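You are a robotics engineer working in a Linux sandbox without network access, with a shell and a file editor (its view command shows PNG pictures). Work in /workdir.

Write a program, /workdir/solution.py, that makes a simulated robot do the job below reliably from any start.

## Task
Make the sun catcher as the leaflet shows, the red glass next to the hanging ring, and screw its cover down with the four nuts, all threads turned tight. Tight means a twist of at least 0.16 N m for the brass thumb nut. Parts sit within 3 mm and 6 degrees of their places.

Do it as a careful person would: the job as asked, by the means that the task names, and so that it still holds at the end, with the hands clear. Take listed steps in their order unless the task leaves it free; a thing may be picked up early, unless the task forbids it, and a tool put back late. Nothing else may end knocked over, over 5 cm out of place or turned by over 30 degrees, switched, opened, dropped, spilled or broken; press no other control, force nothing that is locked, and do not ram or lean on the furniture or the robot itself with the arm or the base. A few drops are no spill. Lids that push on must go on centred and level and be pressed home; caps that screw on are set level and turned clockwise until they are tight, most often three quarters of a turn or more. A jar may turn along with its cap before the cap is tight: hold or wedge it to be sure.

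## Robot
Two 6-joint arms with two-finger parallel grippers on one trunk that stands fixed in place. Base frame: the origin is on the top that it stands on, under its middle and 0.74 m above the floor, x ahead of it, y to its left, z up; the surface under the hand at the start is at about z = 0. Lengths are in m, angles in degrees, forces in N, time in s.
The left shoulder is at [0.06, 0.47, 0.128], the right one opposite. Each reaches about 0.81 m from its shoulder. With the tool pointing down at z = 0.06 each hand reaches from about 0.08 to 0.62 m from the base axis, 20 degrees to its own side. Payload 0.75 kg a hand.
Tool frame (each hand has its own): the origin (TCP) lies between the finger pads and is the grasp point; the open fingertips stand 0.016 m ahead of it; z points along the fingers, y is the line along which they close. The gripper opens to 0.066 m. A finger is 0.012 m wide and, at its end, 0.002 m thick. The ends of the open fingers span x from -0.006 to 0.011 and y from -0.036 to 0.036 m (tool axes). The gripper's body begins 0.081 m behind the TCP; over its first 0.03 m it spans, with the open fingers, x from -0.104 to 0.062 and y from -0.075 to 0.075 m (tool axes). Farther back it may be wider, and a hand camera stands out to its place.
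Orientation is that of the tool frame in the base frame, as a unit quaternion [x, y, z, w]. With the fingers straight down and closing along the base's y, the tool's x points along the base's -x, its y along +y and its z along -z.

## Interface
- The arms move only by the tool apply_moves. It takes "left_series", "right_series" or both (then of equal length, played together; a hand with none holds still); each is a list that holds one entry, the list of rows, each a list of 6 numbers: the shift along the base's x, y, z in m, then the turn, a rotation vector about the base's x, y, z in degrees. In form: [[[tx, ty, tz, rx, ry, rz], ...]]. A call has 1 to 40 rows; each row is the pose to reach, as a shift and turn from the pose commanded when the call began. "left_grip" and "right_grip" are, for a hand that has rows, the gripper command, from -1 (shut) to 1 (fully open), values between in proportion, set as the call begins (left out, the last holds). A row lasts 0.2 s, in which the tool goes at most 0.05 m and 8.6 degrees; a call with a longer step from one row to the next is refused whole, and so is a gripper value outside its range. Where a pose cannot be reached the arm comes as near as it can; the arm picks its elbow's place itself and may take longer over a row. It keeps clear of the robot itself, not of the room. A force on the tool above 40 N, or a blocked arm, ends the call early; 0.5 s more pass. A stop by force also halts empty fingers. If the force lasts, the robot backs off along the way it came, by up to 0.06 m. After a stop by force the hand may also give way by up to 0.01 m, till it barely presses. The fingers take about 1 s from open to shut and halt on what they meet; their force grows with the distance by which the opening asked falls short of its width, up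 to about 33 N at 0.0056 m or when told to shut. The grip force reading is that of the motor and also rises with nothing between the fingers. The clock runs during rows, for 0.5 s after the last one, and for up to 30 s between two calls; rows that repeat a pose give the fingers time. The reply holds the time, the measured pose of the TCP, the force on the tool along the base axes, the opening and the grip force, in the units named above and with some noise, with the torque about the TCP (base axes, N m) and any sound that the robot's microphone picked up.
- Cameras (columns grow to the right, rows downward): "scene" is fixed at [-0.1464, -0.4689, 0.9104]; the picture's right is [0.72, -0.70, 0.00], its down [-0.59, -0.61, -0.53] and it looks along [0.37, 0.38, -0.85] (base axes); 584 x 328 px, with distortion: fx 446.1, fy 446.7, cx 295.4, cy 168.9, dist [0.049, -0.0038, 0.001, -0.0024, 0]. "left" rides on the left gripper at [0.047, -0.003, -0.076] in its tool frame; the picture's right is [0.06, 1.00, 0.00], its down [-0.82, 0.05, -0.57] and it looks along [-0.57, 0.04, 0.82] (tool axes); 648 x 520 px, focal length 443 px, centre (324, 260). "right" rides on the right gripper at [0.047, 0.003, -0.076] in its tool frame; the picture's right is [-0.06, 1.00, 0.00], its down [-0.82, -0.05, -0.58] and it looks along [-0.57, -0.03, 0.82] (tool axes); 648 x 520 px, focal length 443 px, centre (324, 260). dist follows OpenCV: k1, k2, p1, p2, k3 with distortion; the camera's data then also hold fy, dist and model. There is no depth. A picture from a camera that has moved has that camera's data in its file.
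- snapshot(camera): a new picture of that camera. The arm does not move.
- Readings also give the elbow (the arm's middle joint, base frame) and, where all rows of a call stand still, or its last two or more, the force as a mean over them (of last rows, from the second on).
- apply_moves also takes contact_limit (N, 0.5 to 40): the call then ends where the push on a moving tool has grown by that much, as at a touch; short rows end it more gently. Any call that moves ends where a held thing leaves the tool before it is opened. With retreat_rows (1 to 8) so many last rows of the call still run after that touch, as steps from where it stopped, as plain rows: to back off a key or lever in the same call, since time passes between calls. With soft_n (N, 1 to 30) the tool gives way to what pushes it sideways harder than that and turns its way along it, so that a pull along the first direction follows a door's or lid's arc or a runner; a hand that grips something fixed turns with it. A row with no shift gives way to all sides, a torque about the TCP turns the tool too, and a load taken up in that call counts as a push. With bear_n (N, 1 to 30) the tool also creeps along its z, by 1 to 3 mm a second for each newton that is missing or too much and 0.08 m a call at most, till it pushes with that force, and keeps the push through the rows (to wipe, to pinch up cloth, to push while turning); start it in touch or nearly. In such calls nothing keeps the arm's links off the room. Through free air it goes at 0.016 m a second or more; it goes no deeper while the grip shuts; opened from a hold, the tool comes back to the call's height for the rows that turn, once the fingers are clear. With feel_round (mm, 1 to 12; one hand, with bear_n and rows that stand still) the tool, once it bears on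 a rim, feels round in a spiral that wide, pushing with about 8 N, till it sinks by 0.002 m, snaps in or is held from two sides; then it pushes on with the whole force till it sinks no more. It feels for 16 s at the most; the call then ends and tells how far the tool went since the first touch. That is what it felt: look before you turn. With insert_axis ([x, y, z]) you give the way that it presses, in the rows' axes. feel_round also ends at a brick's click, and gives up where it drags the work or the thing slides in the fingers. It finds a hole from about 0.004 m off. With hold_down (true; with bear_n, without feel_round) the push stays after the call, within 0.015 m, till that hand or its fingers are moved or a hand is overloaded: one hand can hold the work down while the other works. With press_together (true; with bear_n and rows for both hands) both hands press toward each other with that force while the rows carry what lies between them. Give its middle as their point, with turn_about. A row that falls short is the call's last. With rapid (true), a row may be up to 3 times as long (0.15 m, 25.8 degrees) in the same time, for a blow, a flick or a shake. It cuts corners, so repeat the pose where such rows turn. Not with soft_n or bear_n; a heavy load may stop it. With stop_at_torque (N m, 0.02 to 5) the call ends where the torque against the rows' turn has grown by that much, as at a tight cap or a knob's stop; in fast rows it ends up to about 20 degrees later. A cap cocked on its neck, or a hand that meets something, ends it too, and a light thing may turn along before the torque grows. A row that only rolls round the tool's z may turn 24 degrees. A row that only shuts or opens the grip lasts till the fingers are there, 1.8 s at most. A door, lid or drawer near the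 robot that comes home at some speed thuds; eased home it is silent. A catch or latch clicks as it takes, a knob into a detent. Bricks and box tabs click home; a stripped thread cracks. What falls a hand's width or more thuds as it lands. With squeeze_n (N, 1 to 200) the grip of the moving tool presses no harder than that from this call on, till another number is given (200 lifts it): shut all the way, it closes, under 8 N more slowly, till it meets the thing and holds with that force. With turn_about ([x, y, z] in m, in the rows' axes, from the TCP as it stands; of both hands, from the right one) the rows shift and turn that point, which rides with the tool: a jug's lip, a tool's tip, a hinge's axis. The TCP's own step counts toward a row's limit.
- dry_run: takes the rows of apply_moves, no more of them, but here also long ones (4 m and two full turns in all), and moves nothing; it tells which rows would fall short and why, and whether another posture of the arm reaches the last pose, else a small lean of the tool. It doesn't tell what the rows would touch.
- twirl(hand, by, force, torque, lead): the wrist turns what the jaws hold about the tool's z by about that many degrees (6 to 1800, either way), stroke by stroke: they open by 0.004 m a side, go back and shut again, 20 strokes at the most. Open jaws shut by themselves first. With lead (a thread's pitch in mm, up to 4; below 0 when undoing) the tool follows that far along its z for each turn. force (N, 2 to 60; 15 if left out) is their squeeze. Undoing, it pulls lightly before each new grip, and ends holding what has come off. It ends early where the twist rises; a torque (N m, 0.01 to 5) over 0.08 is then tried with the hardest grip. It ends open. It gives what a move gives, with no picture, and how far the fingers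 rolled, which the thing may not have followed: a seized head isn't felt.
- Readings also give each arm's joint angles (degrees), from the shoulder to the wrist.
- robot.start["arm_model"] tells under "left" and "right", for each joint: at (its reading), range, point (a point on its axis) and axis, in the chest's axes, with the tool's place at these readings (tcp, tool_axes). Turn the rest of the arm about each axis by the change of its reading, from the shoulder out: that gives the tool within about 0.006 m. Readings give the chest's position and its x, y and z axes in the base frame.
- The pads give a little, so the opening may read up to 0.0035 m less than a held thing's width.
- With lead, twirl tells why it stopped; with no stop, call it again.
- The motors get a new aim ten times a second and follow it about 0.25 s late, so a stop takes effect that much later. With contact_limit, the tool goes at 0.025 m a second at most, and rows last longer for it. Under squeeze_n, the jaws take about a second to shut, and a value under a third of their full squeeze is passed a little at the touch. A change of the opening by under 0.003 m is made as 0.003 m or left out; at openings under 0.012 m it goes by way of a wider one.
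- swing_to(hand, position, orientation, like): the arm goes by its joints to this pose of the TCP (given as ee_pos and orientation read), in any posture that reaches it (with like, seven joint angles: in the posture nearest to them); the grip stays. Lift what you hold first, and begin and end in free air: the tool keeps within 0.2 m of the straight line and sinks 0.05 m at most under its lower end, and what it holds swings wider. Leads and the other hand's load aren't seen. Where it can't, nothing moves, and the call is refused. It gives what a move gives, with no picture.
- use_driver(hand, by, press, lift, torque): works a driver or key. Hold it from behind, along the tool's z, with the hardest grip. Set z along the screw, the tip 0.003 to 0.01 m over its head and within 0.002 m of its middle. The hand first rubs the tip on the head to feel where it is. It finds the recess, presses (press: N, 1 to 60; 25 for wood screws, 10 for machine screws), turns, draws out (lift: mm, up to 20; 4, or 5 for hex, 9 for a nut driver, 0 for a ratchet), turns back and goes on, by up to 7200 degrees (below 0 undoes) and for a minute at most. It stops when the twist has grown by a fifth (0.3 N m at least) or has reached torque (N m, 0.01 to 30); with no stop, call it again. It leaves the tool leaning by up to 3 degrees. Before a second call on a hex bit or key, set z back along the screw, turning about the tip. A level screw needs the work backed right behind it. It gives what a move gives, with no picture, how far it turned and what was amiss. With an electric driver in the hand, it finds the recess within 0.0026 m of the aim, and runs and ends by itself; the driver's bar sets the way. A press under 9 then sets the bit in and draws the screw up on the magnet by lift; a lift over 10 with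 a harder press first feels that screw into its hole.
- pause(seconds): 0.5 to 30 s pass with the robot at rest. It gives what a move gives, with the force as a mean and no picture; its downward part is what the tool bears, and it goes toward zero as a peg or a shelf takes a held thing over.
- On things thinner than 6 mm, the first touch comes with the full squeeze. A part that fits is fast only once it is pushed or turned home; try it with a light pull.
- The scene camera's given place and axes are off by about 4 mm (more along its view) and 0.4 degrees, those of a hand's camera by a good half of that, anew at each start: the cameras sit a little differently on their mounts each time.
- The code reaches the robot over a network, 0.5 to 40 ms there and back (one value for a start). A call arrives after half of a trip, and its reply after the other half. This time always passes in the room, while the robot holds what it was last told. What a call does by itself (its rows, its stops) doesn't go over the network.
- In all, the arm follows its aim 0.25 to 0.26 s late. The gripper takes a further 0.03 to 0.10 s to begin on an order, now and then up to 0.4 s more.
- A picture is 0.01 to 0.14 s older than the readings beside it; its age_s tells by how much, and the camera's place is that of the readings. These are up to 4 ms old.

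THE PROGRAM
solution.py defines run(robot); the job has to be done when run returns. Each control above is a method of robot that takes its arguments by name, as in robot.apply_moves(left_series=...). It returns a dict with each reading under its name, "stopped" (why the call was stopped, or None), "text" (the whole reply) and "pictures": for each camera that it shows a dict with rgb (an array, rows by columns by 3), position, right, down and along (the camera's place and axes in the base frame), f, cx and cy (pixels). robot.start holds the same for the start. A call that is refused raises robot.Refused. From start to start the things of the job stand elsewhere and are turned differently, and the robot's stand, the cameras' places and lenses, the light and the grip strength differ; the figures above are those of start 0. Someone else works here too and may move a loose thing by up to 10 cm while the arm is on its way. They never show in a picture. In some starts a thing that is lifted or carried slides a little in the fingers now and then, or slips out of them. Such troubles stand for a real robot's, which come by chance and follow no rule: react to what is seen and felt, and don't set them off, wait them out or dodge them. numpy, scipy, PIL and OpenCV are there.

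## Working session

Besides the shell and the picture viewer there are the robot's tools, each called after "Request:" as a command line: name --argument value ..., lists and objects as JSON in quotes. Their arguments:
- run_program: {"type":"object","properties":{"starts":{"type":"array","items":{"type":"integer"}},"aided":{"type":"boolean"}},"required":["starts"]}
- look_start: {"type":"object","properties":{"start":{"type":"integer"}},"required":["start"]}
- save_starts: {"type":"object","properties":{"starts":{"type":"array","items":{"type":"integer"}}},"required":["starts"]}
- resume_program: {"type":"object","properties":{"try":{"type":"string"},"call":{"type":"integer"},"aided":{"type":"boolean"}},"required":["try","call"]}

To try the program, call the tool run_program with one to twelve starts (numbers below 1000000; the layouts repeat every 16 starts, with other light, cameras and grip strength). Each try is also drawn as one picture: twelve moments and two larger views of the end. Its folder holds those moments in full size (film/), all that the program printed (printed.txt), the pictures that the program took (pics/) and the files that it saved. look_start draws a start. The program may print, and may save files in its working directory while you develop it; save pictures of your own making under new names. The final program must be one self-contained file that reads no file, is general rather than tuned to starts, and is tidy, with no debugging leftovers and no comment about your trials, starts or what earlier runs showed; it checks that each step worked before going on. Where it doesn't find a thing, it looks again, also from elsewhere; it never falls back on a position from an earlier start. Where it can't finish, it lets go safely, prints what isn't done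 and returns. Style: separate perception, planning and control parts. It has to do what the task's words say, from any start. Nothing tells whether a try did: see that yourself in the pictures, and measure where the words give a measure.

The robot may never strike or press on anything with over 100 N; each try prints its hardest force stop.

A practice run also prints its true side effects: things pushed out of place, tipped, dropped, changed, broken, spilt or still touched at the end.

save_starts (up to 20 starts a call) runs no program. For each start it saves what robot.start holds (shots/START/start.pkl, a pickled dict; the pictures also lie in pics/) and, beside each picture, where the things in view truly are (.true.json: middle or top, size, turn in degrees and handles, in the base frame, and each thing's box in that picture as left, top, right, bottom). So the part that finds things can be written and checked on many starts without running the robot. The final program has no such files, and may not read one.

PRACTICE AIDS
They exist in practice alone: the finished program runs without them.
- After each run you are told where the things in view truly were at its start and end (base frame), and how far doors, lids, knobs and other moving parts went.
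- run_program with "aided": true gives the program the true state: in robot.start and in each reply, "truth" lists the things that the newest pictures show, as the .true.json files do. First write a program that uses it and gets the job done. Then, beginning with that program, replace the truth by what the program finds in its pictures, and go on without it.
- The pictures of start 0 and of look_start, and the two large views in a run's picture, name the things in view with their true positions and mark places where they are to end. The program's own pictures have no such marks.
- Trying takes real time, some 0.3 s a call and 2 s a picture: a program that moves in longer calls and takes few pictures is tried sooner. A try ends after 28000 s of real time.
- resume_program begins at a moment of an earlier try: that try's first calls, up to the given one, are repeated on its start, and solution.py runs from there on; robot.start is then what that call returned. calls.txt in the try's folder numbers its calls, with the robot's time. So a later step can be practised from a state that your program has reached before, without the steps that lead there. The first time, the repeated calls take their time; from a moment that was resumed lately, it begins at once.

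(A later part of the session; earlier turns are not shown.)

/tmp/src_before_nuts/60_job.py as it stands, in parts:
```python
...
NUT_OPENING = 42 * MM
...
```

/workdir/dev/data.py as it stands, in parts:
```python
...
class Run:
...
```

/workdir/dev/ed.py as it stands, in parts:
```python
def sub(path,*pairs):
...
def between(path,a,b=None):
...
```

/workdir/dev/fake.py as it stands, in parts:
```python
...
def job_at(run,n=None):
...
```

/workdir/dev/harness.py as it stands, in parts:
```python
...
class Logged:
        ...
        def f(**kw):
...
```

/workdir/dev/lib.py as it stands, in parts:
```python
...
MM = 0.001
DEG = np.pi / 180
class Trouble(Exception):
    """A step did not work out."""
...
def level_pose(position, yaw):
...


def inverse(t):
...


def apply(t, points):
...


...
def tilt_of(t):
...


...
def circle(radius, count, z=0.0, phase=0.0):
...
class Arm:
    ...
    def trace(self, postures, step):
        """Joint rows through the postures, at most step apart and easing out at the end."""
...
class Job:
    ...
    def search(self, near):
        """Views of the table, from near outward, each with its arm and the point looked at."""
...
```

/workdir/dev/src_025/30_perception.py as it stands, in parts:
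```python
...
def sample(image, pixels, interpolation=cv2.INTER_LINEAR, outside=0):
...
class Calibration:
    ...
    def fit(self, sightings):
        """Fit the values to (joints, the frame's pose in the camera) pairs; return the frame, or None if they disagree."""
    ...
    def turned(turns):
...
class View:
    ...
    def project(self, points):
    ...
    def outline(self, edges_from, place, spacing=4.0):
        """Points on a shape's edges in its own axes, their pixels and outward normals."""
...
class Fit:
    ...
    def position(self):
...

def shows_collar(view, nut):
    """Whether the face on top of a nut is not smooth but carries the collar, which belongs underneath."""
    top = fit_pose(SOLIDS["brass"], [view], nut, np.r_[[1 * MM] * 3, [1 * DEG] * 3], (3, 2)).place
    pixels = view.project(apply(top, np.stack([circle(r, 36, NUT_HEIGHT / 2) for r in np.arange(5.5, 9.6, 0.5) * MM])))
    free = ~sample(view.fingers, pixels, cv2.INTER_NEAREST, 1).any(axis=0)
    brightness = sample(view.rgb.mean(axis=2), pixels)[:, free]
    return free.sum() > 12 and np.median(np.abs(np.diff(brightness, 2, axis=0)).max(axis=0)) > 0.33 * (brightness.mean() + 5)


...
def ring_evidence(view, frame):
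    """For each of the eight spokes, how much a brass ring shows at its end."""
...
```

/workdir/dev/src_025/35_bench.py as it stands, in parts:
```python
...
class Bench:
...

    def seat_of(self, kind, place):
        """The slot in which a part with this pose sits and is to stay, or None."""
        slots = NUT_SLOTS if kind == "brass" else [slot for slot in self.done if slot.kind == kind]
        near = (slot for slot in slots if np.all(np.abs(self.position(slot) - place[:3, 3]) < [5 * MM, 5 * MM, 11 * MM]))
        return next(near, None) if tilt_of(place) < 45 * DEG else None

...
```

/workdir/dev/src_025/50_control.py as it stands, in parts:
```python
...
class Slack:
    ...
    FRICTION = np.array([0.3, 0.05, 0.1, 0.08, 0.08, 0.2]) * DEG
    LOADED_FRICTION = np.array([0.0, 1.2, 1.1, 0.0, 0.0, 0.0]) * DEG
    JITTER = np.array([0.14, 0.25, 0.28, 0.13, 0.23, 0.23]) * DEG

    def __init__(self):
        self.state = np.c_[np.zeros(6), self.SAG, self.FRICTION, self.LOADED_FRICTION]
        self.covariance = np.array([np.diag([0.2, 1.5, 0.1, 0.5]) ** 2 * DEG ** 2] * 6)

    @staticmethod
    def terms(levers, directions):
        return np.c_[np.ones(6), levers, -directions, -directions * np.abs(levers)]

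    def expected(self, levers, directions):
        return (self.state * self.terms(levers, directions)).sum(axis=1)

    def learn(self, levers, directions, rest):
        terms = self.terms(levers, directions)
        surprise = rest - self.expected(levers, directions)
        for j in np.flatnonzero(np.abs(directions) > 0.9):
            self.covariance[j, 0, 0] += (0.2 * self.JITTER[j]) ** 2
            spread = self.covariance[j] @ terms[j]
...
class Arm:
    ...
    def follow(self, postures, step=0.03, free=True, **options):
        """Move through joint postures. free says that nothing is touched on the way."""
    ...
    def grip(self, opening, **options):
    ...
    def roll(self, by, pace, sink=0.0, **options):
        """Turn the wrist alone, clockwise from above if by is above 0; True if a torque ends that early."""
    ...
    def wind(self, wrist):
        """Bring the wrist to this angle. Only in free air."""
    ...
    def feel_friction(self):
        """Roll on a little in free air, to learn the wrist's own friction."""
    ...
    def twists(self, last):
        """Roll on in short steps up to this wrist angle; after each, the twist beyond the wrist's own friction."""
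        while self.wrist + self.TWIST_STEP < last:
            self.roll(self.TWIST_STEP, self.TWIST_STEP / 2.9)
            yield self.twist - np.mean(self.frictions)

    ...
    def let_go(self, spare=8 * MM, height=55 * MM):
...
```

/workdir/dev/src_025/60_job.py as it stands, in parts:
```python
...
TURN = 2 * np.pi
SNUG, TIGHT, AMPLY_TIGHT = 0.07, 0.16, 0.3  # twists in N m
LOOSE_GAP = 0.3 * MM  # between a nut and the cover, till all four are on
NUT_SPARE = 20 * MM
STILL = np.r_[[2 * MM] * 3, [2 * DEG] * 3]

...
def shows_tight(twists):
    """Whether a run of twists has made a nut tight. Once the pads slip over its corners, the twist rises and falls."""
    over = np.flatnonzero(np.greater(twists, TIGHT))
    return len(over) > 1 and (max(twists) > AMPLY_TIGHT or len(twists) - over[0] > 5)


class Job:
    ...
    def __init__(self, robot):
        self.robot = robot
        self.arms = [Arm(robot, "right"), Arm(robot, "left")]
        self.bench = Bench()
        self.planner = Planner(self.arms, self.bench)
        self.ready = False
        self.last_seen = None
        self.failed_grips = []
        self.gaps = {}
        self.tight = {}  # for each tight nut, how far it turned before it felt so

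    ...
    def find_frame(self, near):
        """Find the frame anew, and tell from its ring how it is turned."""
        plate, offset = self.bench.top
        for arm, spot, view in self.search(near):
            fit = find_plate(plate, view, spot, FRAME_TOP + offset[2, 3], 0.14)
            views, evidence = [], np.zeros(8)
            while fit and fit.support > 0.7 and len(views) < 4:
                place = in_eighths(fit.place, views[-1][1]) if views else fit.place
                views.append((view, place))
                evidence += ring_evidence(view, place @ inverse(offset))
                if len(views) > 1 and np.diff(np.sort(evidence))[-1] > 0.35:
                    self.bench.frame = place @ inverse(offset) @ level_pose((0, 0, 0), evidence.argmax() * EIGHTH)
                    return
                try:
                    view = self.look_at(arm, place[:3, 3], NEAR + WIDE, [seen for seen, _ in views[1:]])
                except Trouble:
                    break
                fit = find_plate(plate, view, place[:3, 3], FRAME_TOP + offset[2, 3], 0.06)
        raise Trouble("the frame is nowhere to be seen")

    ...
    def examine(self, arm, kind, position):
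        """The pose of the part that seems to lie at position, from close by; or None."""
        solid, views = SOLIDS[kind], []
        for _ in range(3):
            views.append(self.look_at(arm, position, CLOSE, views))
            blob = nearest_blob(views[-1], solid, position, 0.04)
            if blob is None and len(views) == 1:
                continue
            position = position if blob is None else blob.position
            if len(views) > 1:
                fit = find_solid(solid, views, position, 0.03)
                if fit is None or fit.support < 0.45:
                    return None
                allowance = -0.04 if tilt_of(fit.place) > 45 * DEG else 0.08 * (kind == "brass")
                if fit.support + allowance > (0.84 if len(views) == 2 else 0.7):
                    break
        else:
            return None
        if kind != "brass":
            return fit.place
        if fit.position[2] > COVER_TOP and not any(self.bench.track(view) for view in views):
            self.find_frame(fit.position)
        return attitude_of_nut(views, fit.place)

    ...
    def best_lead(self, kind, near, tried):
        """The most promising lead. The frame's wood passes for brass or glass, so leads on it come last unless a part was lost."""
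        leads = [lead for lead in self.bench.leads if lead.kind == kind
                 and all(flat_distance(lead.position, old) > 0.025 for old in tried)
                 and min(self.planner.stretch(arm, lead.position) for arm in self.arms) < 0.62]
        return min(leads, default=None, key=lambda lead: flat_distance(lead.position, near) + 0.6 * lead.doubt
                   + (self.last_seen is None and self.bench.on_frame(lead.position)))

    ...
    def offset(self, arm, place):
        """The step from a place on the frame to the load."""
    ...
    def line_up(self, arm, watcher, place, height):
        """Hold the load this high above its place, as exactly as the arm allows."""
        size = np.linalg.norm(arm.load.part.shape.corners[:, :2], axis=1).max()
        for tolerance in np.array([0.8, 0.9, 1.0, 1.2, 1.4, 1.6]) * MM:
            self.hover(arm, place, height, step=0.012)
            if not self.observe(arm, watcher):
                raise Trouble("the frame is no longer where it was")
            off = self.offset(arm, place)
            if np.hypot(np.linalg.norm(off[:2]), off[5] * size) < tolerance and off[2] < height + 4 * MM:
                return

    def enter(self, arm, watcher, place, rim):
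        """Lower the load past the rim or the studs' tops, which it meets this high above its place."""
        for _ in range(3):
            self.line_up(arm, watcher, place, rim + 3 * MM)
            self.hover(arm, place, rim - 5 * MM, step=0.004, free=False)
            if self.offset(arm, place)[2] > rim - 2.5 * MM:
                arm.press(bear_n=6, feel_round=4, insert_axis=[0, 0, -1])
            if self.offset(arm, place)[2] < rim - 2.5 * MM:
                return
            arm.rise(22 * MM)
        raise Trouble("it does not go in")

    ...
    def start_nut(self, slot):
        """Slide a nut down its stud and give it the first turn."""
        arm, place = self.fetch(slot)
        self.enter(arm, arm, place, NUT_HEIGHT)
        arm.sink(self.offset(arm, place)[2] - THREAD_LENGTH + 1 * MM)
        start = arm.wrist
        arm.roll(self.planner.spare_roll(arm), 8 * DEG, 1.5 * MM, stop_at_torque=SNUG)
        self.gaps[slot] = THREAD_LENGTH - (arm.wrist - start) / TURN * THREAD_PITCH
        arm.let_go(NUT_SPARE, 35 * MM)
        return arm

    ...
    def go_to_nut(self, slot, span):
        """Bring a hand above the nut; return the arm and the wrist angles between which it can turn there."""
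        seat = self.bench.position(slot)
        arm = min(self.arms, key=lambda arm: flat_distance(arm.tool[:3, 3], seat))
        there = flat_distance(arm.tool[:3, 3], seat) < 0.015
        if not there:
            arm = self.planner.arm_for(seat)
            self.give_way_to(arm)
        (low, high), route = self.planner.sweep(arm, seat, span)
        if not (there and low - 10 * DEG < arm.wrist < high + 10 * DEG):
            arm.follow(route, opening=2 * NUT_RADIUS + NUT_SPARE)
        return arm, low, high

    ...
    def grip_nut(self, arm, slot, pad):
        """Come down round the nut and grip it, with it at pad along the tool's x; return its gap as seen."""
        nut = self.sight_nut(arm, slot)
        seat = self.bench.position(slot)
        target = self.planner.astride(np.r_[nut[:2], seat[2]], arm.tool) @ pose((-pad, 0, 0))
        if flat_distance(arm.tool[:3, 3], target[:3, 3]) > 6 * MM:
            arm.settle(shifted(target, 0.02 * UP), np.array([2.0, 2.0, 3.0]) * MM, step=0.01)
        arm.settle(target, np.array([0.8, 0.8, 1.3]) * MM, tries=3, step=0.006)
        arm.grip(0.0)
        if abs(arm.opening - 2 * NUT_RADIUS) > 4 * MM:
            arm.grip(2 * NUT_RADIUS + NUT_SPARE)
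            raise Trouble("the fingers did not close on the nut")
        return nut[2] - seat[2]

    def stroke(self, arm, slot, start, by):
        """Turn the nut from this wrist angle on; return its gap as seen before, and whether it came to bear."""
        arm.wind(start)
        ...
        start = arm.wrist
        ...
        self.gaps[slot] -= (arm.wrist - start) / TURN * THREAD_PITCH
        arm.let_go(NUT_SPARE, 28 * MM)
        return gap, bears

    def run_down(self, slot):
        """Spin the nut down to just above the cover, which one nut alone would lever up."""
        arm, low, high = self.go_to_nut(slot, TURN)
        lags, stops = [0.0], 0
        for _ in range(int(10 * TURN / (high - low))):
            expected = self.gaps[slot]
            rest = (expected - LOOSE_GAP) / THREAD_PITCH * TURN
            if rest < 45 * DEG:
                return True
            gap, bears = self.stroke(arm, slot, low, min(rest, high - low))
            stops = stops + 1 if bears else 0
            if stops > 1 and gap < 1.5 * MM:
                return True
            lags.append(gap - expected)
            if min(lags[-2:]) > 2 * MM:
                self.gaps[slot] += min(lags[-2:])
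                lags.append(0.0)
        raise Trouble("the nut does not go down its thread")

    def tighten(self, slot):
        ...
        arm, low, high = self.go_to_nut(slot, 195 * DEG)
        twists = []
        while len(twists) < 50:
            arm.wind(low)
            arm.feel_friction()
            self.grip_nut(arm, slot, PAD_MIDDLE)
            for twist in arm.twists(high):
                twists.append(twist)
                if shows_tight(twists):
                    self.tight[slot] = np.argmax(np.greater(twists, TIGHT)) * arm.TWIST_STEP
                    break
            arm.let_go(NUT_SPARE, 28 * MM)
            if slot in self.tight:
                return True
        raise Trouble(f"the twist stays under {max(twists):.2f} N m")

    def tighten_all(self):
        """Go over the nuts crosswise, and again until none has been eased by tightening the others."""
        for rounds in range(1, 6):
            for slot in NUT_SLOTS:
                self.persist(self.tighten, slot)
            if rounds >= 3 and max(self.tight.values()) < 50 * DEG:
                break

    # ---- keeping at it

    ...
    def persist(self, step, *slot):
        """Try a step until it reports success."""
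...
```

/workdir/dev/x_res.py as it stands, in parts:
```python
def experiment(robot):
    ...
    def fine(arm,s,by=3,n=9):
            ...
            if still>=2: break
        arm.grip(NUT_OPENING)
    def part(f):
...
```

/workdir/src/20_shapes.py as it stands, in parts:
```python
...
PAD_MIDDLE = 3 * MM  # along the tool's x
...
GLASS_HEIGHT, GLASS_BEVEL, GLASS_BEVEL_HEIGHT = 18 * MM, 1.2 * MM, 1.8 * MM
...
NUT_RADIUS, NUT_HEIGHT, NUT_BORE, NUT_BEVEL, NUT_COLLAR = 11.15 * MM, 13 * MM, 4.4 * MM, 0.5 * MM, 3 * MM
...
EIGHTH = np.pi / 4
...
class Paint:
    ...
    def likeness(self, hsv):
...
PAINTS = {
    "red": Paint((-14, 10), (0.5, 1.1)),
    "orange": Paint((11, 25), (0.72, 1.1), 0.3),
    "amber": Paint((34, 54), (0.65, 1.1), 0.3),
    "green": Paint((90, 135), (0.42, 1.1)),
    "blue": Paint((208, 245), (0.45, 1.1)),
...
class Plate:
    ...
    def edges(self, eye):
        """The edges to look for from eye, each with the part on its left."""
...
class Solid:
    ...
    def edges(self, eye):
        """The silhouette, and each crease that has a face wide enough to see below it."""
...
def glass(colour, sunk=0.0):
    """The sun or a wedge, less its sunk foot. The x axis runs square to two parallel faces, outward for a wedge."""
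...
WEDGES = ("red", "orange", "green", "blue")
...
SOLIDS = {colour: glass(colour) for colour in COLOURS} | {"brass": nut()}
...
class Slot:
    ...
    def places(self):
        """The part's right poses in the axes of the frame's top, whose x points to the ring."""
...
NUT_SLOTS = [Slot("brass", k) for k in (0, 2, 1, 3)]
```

View /workdir/dev/a.png

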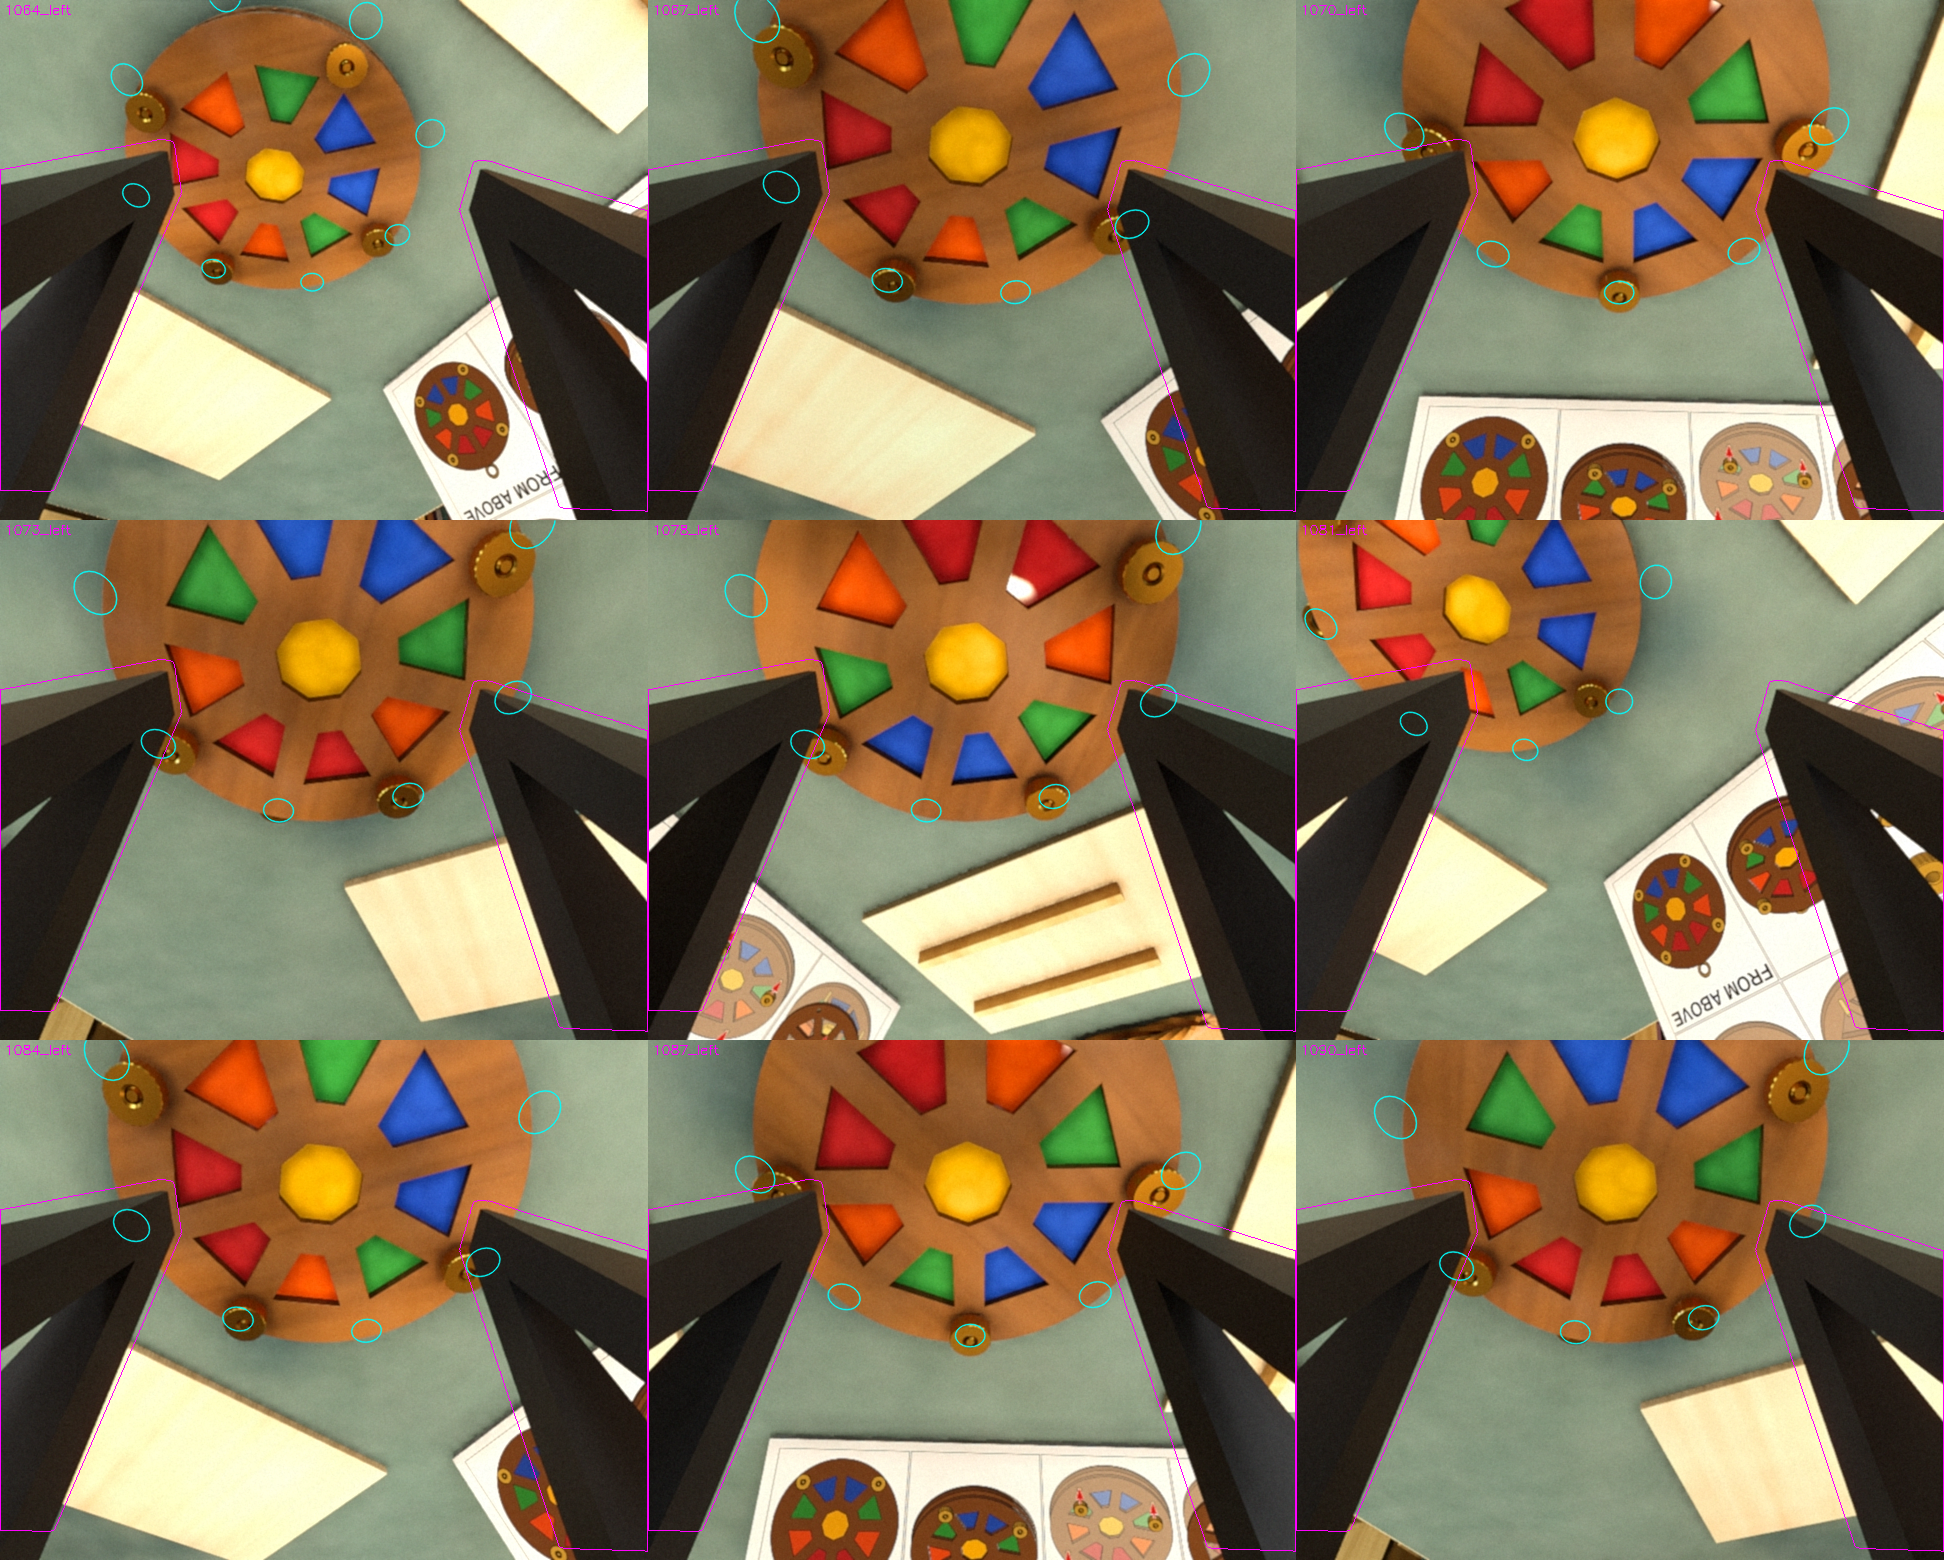

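```bash
cd /workdir && python - <<'E'
import sys;sys.path.insert(0,'dev')
from ed import *
sub('src/35_bench.py',
("""    def seat_of(self, kind, place):""",'''    def turn_evidence(self, view, frame):
        """For each of the eight spokes, how much speaks for the ring being there: its brass, and the colours of the glass."""
        evidence = ring_evidence(view, frame)
        for k, slot in itertools.product(range(8), self.done):
            if slot.kind in WEDGES:
                wedge = frame @ level_pose((0, 0, 0), k * EIGHTH) @ slot.places[0]
                pixels = view.project(apply(wedge, circle(5 * MM, 6, GLASS_HEIGHT / 2)))[None]
                free = sample(view.fingers, pixels, cv2.INTER_NEAREST, 1) == 0
                evidence[k] += 0.6 * np.mean(free * PAINTS[slot.kind].likeness(sample(view.hsv, pixels)))
        return evidence

    def seat_of(self, kind, place):'''))
sub('src/30_perception.py',
("""def shows_collar(view, nut):""",'''def credit(kind, views, fit):
    """How far a loose part's fit can be trusted.

    Brass shows few clear edges. A fallen part is easily mistaken for the end of something
    larger, unless its paint ends with its outline all round.
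    """
    if tilt_of(fit.place) < 45 * DEG:
        return fit.support + 0.08 * (kind == "brass")
    spills = []
    for view in views:
        _, pixels, normals = view.outline(SOLIDS[kind].silhouette, fit.place, 6.0)
        spills.append(np.mean(PAINTS[kind].likeness(sample(view.hsv, (pixels + 7 * normals)[None])) > 0.5))
    return fit.support + (0.14 if kind == "brass" and np.mean(spills) < 0.03 else -0.04)


def shows_collar(view, nut):'''))
sub('src/60_job.py',
("""                allowance = -0.04 if tilt_of(fit.place) > 45 * DEG else 0.08 * (kind == "brass")
                if fit.support + allowance > (0.84""","""                if credit(kind, views, fit) > (0.84"""),
("evidence += ring_evidence(view, place @ inverse(offset))","evidence += self.bench.turn_evidence(view, place @ inverse(offset))"),
('"""Find the frame anew, and tell from its ring how it is turned."""','"""Find the frame anew, and how it is turned."""'),
("""        leads = [lead for lead in self.bench.leads if lead.kind == kind
""","""        leads = [lead for lead in self.bench.leads if lead.kind == kind and lead.position[0] > -0.03
"""),
("""            if self.offset(arm, place)[2] < rim - 2.5 * MM:
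                return
""","""            off = self.offset(arm, place)
            if off[2] < rim - 2.5 * MM and np.linalg.norm(off[:2]) < 4.5 * MM:
                return
"""))
E
python dev/build.py dev/x_trace.py; cat > dev/ring2.py <<'E'
import sys;sys.path.insert(0,'/workdir/dev')
from fake import *
import os
for name in sorted(os.listdir('/workdir/runs')):
    if not name.startswith('025'): continue
    r=Run(name);ns=sorted(int(f.split('_')[-1][:-4]) for f in glob.glob(f'/workdir/runs/{name}/state_*.pkl'));out=[]
    for n in ns[:16]:
        job=job_at(name,n);b=job.bench
        es=[e for e in r.log if e['kind'] in('view','call')];i=[k for k,e in enumerate(es) if e['kind']=='call' and e['n']<=n][-1]
        e=[e for e in es[:i+2] if e['kind']=='view'][-1];v=r.view(e,True)
        ev=b.turn_evidence(v,b.frame);out.append(ev[0]-ev[1:].max())
    print(name,np.round(out,1))
E
python dev/ring2.py; grep -h "offset" runs/025_start*/trace.txt | wc -l; grep -h -A1 " press " runs/025_start*/trace.txt | grep -A1 -i "feel\|sank\|went\|mm" | cut -c1-230 | head -50
```

```text
025_start10 [-0.1 -0.   0.4  0.1  0.6  0.3  0.6  1.   0.9  0.9  4.1  1.5  0.6  0.2  0.   0. ]
025_start12 [-0.2 -0.   0.4  0.6  1.1  0.2  0.8  0.6  0.9  0.7  4.1  3.6  1.1 -0.   0.1  1.3]
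025_start15 [-0.1 -0.   0.3  0.6  1.3 -0.   0.6  0.6  0.7  0.7  3.7  2.   0.   0.9  0.1  1.2]
025_start16 [-0.1  0.7  0.7  0.1  1.2  1.3  0.6  0.3  1.2  1.   2.9  1.7  0.8  0.4  2.2  1.4]
025_start17 [ 0.6 -0.   0.6  0.6  1.5  0.5  0.3  0.6  1.   1.1  4.2  3.1  0.7  1.7  0.4  0.8]
025_start18 [-0.1 -0.   0.7  0.5  1.2 -0.   0.6  0.4  0.8  0.6  4.1  1.5  0.6 -0.2  0.   1.7]
025_start19 [ 0.6 -0.1  0.7  1.   1.2 -0.   0.4  0.9  0.7  1.1  3.5  3.3  0.3  1.6  1.8  0. ]
025_start20 [-0.1 -0.   0.7  0.4  1.2  0.5  0.5  0.6  0.9  0.8  4.   1.6  0.8 -0.   0.   1.5]
025_start21 [-0.1 -0.   1.1  0.6  1.1  0.2  0.6  0.9  1.1  1.5  3.8  1.8  0.1  0.5  0.   1.3]
025_start29 [-0.   0.   0.7  0.   0.5  0.3  0.6  0.2  0.7  1.   4.   4.   2.8  2.6 -0.   0.2]
025_start7 [ 0.4 -0.   1.1  0.6  0.6  1.   0.6  0.6  0.9  1.2  3.3  3.7  0.9  0.7  0.   0.4]
025_start8 [-0.   0.   0.6  0.7  1.1  1.2  0.6  0.6  0.9  0.9  4.2  1.9  0.1  0.4  0.1  1.4]
885
 311  364.7      press R -> : [0.0003, -0.0001, -0.0067] | stopped in row 3 (right hand): it sank and bears again, or is held from two sides; the commanded pose is now the measured one F[-1. -2.  6.] 
 311  364.7      offset R -> <2.9 1.9 -0.6|1.2 -1.0 -0.8> 
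--
 347  409.6      press R -> : [0.0004, -0.0048, -0.0051] | stopped in row 3 (right hand): it sank and bears again, or is held from two sides; the commanded pose is now the measured one F[1. 2. 8.] 
 347  409.6      offset R -> <0.8 -2.9 5.2|1.7 -1.0 -0.5> 
--
 486  573.4      press R -> : [-0.0018, -0.0017, -0.0064] | stopped in row 3 (right hand): it sank and bears again, or is held from two sides; the commanded pose is now the measured one F[1. 1. 8.] 
 486  573.4      offset R -> <-0.8 -1.6 6.3|0.1 -0.1 0.1> 
--
 572  748.4      press L -> : [0.0, 0.0003, -0.0056] | stopped in row 3 (left hand): it sank and bears again, or is held from two sides; the commanded pose is now the measured one F[-0. -1.  7.] 
 572  748.4      offset L -> <0.3 -0.4 5.6|0.0 -0.1 0.2> 
--
 705  977.1      press L -> : [-0.0002, 0.0, -0.0058] | stopped in row 3 (left hand): it sank and bears again, or is held from two sides; the commanded pose is now the measured one F[ 1. -0.  8.] 
 705  977.1      offset L -> <0.0 -0.0 7.3|0.0 -0.1 -0.2> 
--
 246  279.4      press L -> : [-0.0002, 0.0, -0.0079] | stopped in row 3 (left hand): it sank and bears again, or is held from two sides; the commanded pose is now the measured one F[1. 0. 8.] 
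 246  279.4      offset L -> <0.9 -0.2 1.0|-0.3 -0.0 0.1> 
--
 396  472.3      press R -> : [0.0012, -0.0001, -0.0049] | stopped in row 3 (right hand): it sank and bears again, or is held from two sides; the commanded pose is now the measured one F[2. 7. 8.] 
 396  472.3      offset R -> <1.0 0.1 3.1|0.6 -0.6 -0.2> 
--
 315  358.8      press R -> : [0.0, -0.0001, -0.0079] | stopped in row 3 (right hand): it sank and bears again, or is held from two sides; the commanded pose is now the measured one F[ 0. -1.  7.] 
 315  358.8      offset R -> <0.0 0.3 1.0|-0.1 -0.1 0.2> 
--
 588  804.3      press L -> : [-0.0053, 0.0055, -0.0064] | stopped in row 3 (left hand): it sank and bears again, or is held from two sides; the commanded pose is now the measured one F[ 1. -1.  8.] 
 588  804.3      offset L -> <-5.6 5.3 5.2|-0.5 -0.7 0.5> 
--
 108  124.7      press R -> : [-0.0012, -0.0011, -0.0078] | stopped in row 3 (right hand): it sank and bears again, or is held from two sides; the commanded pose is now the measured one F[-1. -3.  8.] 
 108  124.7      offset R -> <-0.4 -0.5 1.0|0.0 0.1 0.1> 
--
 194  209.1      press R -> : [0.0009, 0.0006, -0.0081] | stopped in row 3 (right hand): it sank and bears again, or is held from two sides; the commanded pose is now the measured one F[3. 5. 6.] 
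 194  209.1      offset R -> <1.1 1.1 1.1|0.6 -0.4 -0.1> 
--
 160  176.6      press R -> : [-0.0006, -0.0017, -0.0077] | stopped in row 3 (right hand): it sank and bears again, or is held from two sides; the commanded pose is now the measured one F[0. 2. 8.] 
 160  176.6      offset R -> <-0.3 -0.9 1.2|0.2 0.1 0.3> 
--
 295  340.6      press R -> : [-0.0006, -0.0014, -0.0078] | stopped in row 3 (right hand): it sank and bears again, or is held from two sides; the commanded pose is now the measured one F[-2. -2.  8.] 
 295  340.6      offset R -> <0.4 -0.8 0.8|0.6 -0.4 0.3> 
--
 380  446.1      press R -> : [-0.0012, -0.0053, -0.0074] | stopped in row 3 (right hand): it sank and bears again, or is held from two sides; the commanded pose is now the measured one F[ 0. -1.  9.] 
 380  446.1      offset R -> <-0.1 -2.5 11.5|0.8 -0.3 0.5> 
--
 273  312.7      press L -> : [-0.0001, 0.0007, -0.0078] | stopped in row 3 (left hand): it sank and bears again, or is held from two sides; the commanded pose is now the measured one F[ 0. -1.  8.] 
 273  312.7      offset L -> <0.2 0.3 0.7|-0.1 -0.2 0.1> 
--
 246  291.9      press R -> : [-0.0002, -0.0006, -0.0075] | stopped in row 3 (right hand): it sank and bears again, or is held from two sides; the commanded pose is now the measured one F[2. 4. 7.] 
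 246  291.9      offset R -> <0.0 0.5 1.8|0.5 -0.3 0.1> 
--
 275  322.6      press R -> : [-0.0004, -0.0011, -0.0079] | stopped in row 3 (right hand): it sank and bears again, or is held from two sides; the commanded pose is now the measured one F[-1.  1.  8.] 
 275  322.6      offset R -> <0.1 -0.8 1.1|0.4 -0.1 0.1> 
```

```bash
cd /workdir && python - <<'E'
import re,glob
for f in sorted(glob.glob('runs/025_start*/trace.txt')):
    on=False;line=''
    for l in open(f):
        if re.search(r' run_down ',l) and '!!' not in l: on=True;line=f[9:-10]+' '+l.split()[0]+' '+l.split()[-1][-1]+':'
        elif on and re.search('DONE|!!',l): on=False;print(line)
        elif on:
            m=re.search(r'h (\S+) exp (\S+)',l)
            if m: line+=' %.1f'%(float(m[1])-float(m[2]))
            if re.search(r'roll +-> \d+ True',l): line+='*'
E
```

```text
start10 490 0: 1.1* 1.7 1.6 1.4 2.1 1.9
start10 575 2: 1.6 2.3 2.7 0.0 -0.4 0.2 0.3* 0.2* 0.4* 0.6*
start10 665 2: -1.6* -0.7*
start10 709 1: 1.3 0.7 1.4 1.4 1.4 1.3
start10 819 3: 1.0 0.7 0.7 0.5 0.2 0.3
start12 515 0: 0.7 0.7 0.2 0.0 0.5 0.3
start12 597 2: 1.4 1.4 1.3 1.1 1.3 1.2
start12 675 1: 1.5 0.7 1.9 1.4 0.1 1.3
start12 755 3: 0.6 -1.0 0.4 0.1 -0.1 0.2
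start15 436 0: 0.8 0.9 0.9* 1.0 0.8 -0.3
start15 514 2: 1.2 1.5 1.2 1.2 1.1 1.2
start15 797 1: 0.2 0.5 1.2 1.0 1.1 1.2
start15 1184 3: 0.9 1.5 0.8 1.4 1.0 1.0
start16 455 0: 0.3 -0.6 -0.3 -0.1 0.2 0.8
start16 545 2: 0.8 0.8 0.8 1.0 0.6 0.7
start16 629 1: 1.3 1.1 1.5 1.3 1.7 1.3 1.8 1.6 1.1
start16 777 3: 0.0 0.1 -0.3 0.1 -0.2 -0.1
start17 458 0: 0.9 1.3 1.5 1.0 1.1 1.2
start17 537 2: 1.3 1.4 1.3 1.0 1.2 0.9
start17 638 1: 2.0 1.3 1.3 0.4 1.3 1.9
start17 718 3: 0.2 1.6 1.0 1.1 0.6 1.5
start18 470 0: 1.1 -0.1 1.1 0.1 1.0 0.1
start18 551 2: 1.4 1.7 1.3 1.6 1.6 1.7
start18 631 1: 2.3 1.9 1.3 2.6 2.2 -0.5 -1.8* 0.6* -1.5
start18 720 1: -2.5* -2.0*
start18 766 3: 0.5 0.5 0.3 0.2 0.7 0.7
start19 538 0: 1.1 0.6 1.1 1.4 0.2 1.4
start19 629 2: 1.4 1.4 1.3 1.5 1.1* 1.0
start19 730 1: 1.5 2.0 2.0 2.1 1.6 2.4
start19 841 3: 1.7 1.7 2.0 0.6 1.2 0.8
start20 508 0: 0.0 0.7 0.5 0.2 0.4 -0.1
start20 590 2: 1.1 1.7 1.1 0.6 1.5 1.1
start20 668 1: 0.1 1.9 0.9 1.0 1.4 0.6
start20 773 3: 1.0 1.3 1.3 1.6 1.5 1.6
start21 517 0: 0.8 1.1 0.0 1.4 1.0 0.8
start21 599 2: 1.5 1.6 1.2 0.8 1.6 1.4
start21 700 1: 1.6 1.6 1.5 1.5 1.4 1.5*
start21 808 3: 0.8 -0.4 0.7 0.8 -0.1 -0.9
start29 474 0: 0.6 0.9 -0.5 0.4 -0.8 0.6 -0.6
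start29 566 2: 1.3 1.3 1.6 0.7 1.4 0.6
start29 669 1: 1.1 -0.2 1.0 0.9 1.0 0.6
start29 746 3: 1.2 1.0 1.2 1.3 1.4 1.2
start7 493 0: 1.0 0.6 1.4 1.1 0.9 1.1
start7 582 2: 1.0 1.4 0.8 0.2 1.3 1.1
start7 672 1: 1.0 1.2 1.2 1.3 1.3 0.9
start7 799 3: 1.5 0.7 1.6 0.9 0.9 0.3
start8 480 0: 0.2 1.0 1.0 0.8 0.7 1.0
start8 564 2: 1.4 1.4 1.3 1.4 1.6 1.8
start8 655 1: 1.5 1.8 1.1 1.6 1.5 1.8
start8 761 3: 1.1* 1.2 1.1 1.3 0.8 1.5
```

```bash
cd /workdir && python - <<'E'
import sys;sys.path.insert(0,'dev')
from ed import *
sub('src/60_job.py',
("SNUG, TIGHT, AMPLY_TIGHT = 0.07, 0.16, 0.3  # twists in N m","SNUG, TIGHT, AMPLY_TIGHT = 0.07, 0.16, 0.26  # twists in N m; much more would turn the whole frame"),
("NUT_SPARE = 20 * MM\n","NUT_OPENING = 2 * NUT_RADIUS + 20 * MM\n"),
("""    return len(over) > 1 and (max(twists) > AMPLY_TIGHT or len(twists) - over[0] > 5)
""",'''    return max(twists) > AMPLY_TIGHT or len(over) > 1 and len(twists) - over[0] > 5


def easy_steps(twists):
    """For how many of these steps a nut turned easily: till the twist was well over tight, or fell as the pads slipped."""
    peaks = np.maximum.accumulate(twists)
    firm = (peaks > 0.2) | (peaks > 0.13) & (peaks - twists > 0.06)
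    return int(np.argmax(np.r_[firm, True]))
'''),
("self.tight = {}  # for each tight nut, how far it turned before it felt so","self.tight = {}  # for each tight nut, its easy steps when it was last turned"),
("        arm.let_go(NUT_SPARE, 35 * MM)\n","        self.leave_nut(arm, 35 * MM)\n"),
("arm.follow(route, opening=2 * NUT_RADIUS + NUT_SPARE)","arm.follow(route, opening=NUT_OPENING)"),
("arm.grip(2 * NUT_RADIUS + NUT_SPARE)","arm.grip(NUT_OPENING)"),
("""    def stroke(self, arm, slot, start, by):""",'''    @staticmethod
    def leave_nut(arm, height=28 * MM):
        arm.let_go(NUT_OPENING - arm.opening, height)

    def stroke(self, arm, slot, start, by):'''),
("""        arm.let_go(NUT_SPARE, 28 * MM)
        return gap, bears""","""        self.leave_nut(arm)
        return gap, bears"""),
("""        \"\"\"Spin the nut down to just above the cover, which one nut alone would lever up.\"\"\"
""","""        \"\"\"Spin the nut down to just above the cover, which one nut alone would lever up.

        The count of turns tells the gap; the camera only shows when the nut has fallen far behind that count.
        \"\"\"
"""),
("            if rest < 45 * DEG:\n","            if rest < 45 * DEG or stops > 1:\n"),
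("""            if stops > 1 and gap < 1.5 * MM:
                return True
""",""),
("""            if min(lags[-2:]) > 2 * MM:
                self.gaps[slot] += min(lags[-2:])
""","""            if min(lags[-2:]) > 3.5 * MM:
                self.gaps[slot] += min(lags[-2:]) - 1.5 * MM
"""),
(between('src/60_job.py',"        twists = []\n        while len(twists) < 50:","    # ---- keeping at it"),
'''        twists = []
        for _ in range(6):
            arm.wind(low)
            arm.feel_friction()
            self.grip_nut(arm, slot, PAD_MIDDLE)
            for twist in arm.twists(high):
                twists.append(twist)
                if shows_tight(twists):
                    self.tight[slot] = easy_steps(twists)
                    break
            self.leave_nut(arm)
            if slot in self.tight:
                return True
        raise Trouble(f"the twist stays under {max(twists, default=0.0):.2f} N m")

    def tighten_all(self):
        """Go over the nuts crosswise, and again until none has been eased by tightening the others."""
        for rounds in range(1, 8):
            for slot in NUT_SLOTS:
                self.persist(self.tighten, slot)
            if rounds >= 3 and max(self.tight.values()) < 3:
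                break

'''))
sub('src/50_control.py',
('''        """Roll on in short steps up to this wrist angle; after each, the twist beyond the wrist's own friction."""
        while self.wrist + self.TWIST_STEP < last:
            self.roll(self.TWIST_STEP, self.TWIST_STEP / 2.9)
''','''        """The twist beyond the wrist's own friction after each short roll, up to this wrist angle or till the grip is lost."""
        width = self.opening
        while self.wrist + self.TWIST_STEP < last:
            self.roll(self.TWIST_STEP, self.TWIST_STEP / 2.9)
            if self.opening < width - 1.5 * MM:
                return
'''))
E
grep -n "NUT_SPARE" src/*.py; python dev/build.py dev/x_trace.py; awk '$1>=1135 && $1<=1160' runs/025_start19/trace.txt | head -5; grep -n -B12 -A6 "out of reach" runs/025_start19/trace.txt | grep -v "dry run" | cut -c1-200 | tail -40
```

```text
1137 1691.2    refit #1203 -> <0.1 0.4 -1.8|-1.2 0.1 0.1> s0.78 v1.00 
1139 1692.8    settle R -> True [-0.4 -0.4 -0.6] 
1140 1694.2    grip R 0.000 -> 21.4 
1140 1694.2    grip_nut  -> h 1.2 exp 0.3 frame [290 34 12 y137 t0] 
1146 1701.3    twists 0.25 0.11 0.27 0.29 0.11 0.32 True ver [294  35  24] y-134 t0 nut [292 118  34] y19 t0 nut [377  37  33] y164 t0 nut [296 -48  33] y-9 t0 nut [211  33  33] y2 t0
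240- 283  331.0  DONE blue3 state 284 [301 10 12 y166 t0]
241- 283  331.0  seat_glass blue4
242- 283  331.0    seek blue4
243- 283  331.0      examine R blue (153 -345 12)
244- 290  340.6        find_solid #324 #327 -> fit([155 -343 17 y-154 t20] s0.91 v1.00 n298) 
245- 290  340.6      = [155 -343 17 y-154 t20] 
246- 290  340.6    = R [155 -343 17 y-154 t20] 
247- 290  340.6    take R blue4 [155 -343 17 y-154 t20]
248- 292  342.3      grip R 0.046 -> 45.9 
249- 292  342.3      grasp R -> w 35 pitch 34 lean 20 room 10 stretch 160 stops 2 
250- 294  346.6      refit #332 -> <-0.2 0.2 0.1|-1.2 -0.2 0.0> s0.94 v1.00 
251- 296  347.7      settle R -> True [-1.  -0.1 -0.8] 
252: 297  348.8      !! settle the right arm was stopped: out of reach
253: 297  348.8    !! take the right arm was stopped: out of reach
254: 297  348.8  !! seat_glass the right arm was stopped: out of reach
255- 297  348.8  recover 
256- 298  350.4  seat_glass blue4
257- 298  350.4    seek blue4
258- 298  350.4      examine R blue (155 -343 17)
259- 304  359.4        find_solid #339 #342 -> fit([155 -344 17 y-154 t20] s0.89 v1.00 n292) 
260- 304  359.4      = [155 -344 17 y-154 t20] 
```

```bash
cd /workdir; cp -r src dev/src_026; cat dev/harness.py | head -70
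```

```text
# ---------------- dev harness
import pickle as _pk, time as _tm, os as _os, traceback as _tb
np.set_printoptions(linewidth=200, suppress=True, precision=2)
LOG = []
class Logged:
    def __init__(s, robot):
        s._r = robot; s.start = robot.start; s.Refused = robot.Refused; s.n = 0; s.npic = 0
    def __getattr__(s, name):
        def f(**kw):
            o = getattr(s._r, name)(**kw)
            s.n += 1
            c = {k: v for k, v in o.items() if k != 'pictures'}
            c['pictures'] = {k: {a: b for a, b in p.items() if a != 'rgb'} for k, p in o.get('pictures', {}).items()}
            for k in c['pictures']:
                fs = sorted((x for x in _os.listdir('pics') if x.endswith(k + '.png')), key=lambda x: int(x.split('_')[0]))
                c['pictures'][k]['file'] = fs[-1] if fs else None
                o['pictures'][k]['file'] = c['pictures'][k]['file']
            LOG.append(dict(kind='call', name=name, args=kw, reply=c, n=s.n))
            return o
        return f
def note(kind, **kw): LOG.append(dict(kind=kind, **kw))
def extra(o): return [l for l in o['text'].split('\n') if not l.startswith(('left_', 'right_', 'chest', 'clock')) and 'joints allow' not in l]
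_look = Arm.look
def _look2(self):
    v = _look(self)
    v.file = LOG[-1]['reply']['pictures'][self.side]['file']
    note('view', side=self.side, picture=LOG[-1]['reply']['pictures'][self.side], q=self.q.copy(), opening=self.opening, values=self.model.values.copy(), truth=LOG[-1]['reply'].get('truth'), tag=getattr(self, 'tag', ''))
    return v
Arm.look = _look2
_learn = Slack.learn
def _learn2(self, levers, directions, rest):
    note('slack', id=id(self), levers=levers, directions=directions, rest=rest, expected=self.expected(levers, directions)); _learn(self, levers, directions, rest)
Slack.learn = _learn2
_plain_run = globals().get('run')
def run(robot):
    r = Logged(robot)
    try:
        (globals().get('experiment') or _plain_run)(r)
    except Exception:
        _tb.print_exc()
    finally:
        _pk.dump((r.start, LOG), open('log.pkl', 'wb'))
```

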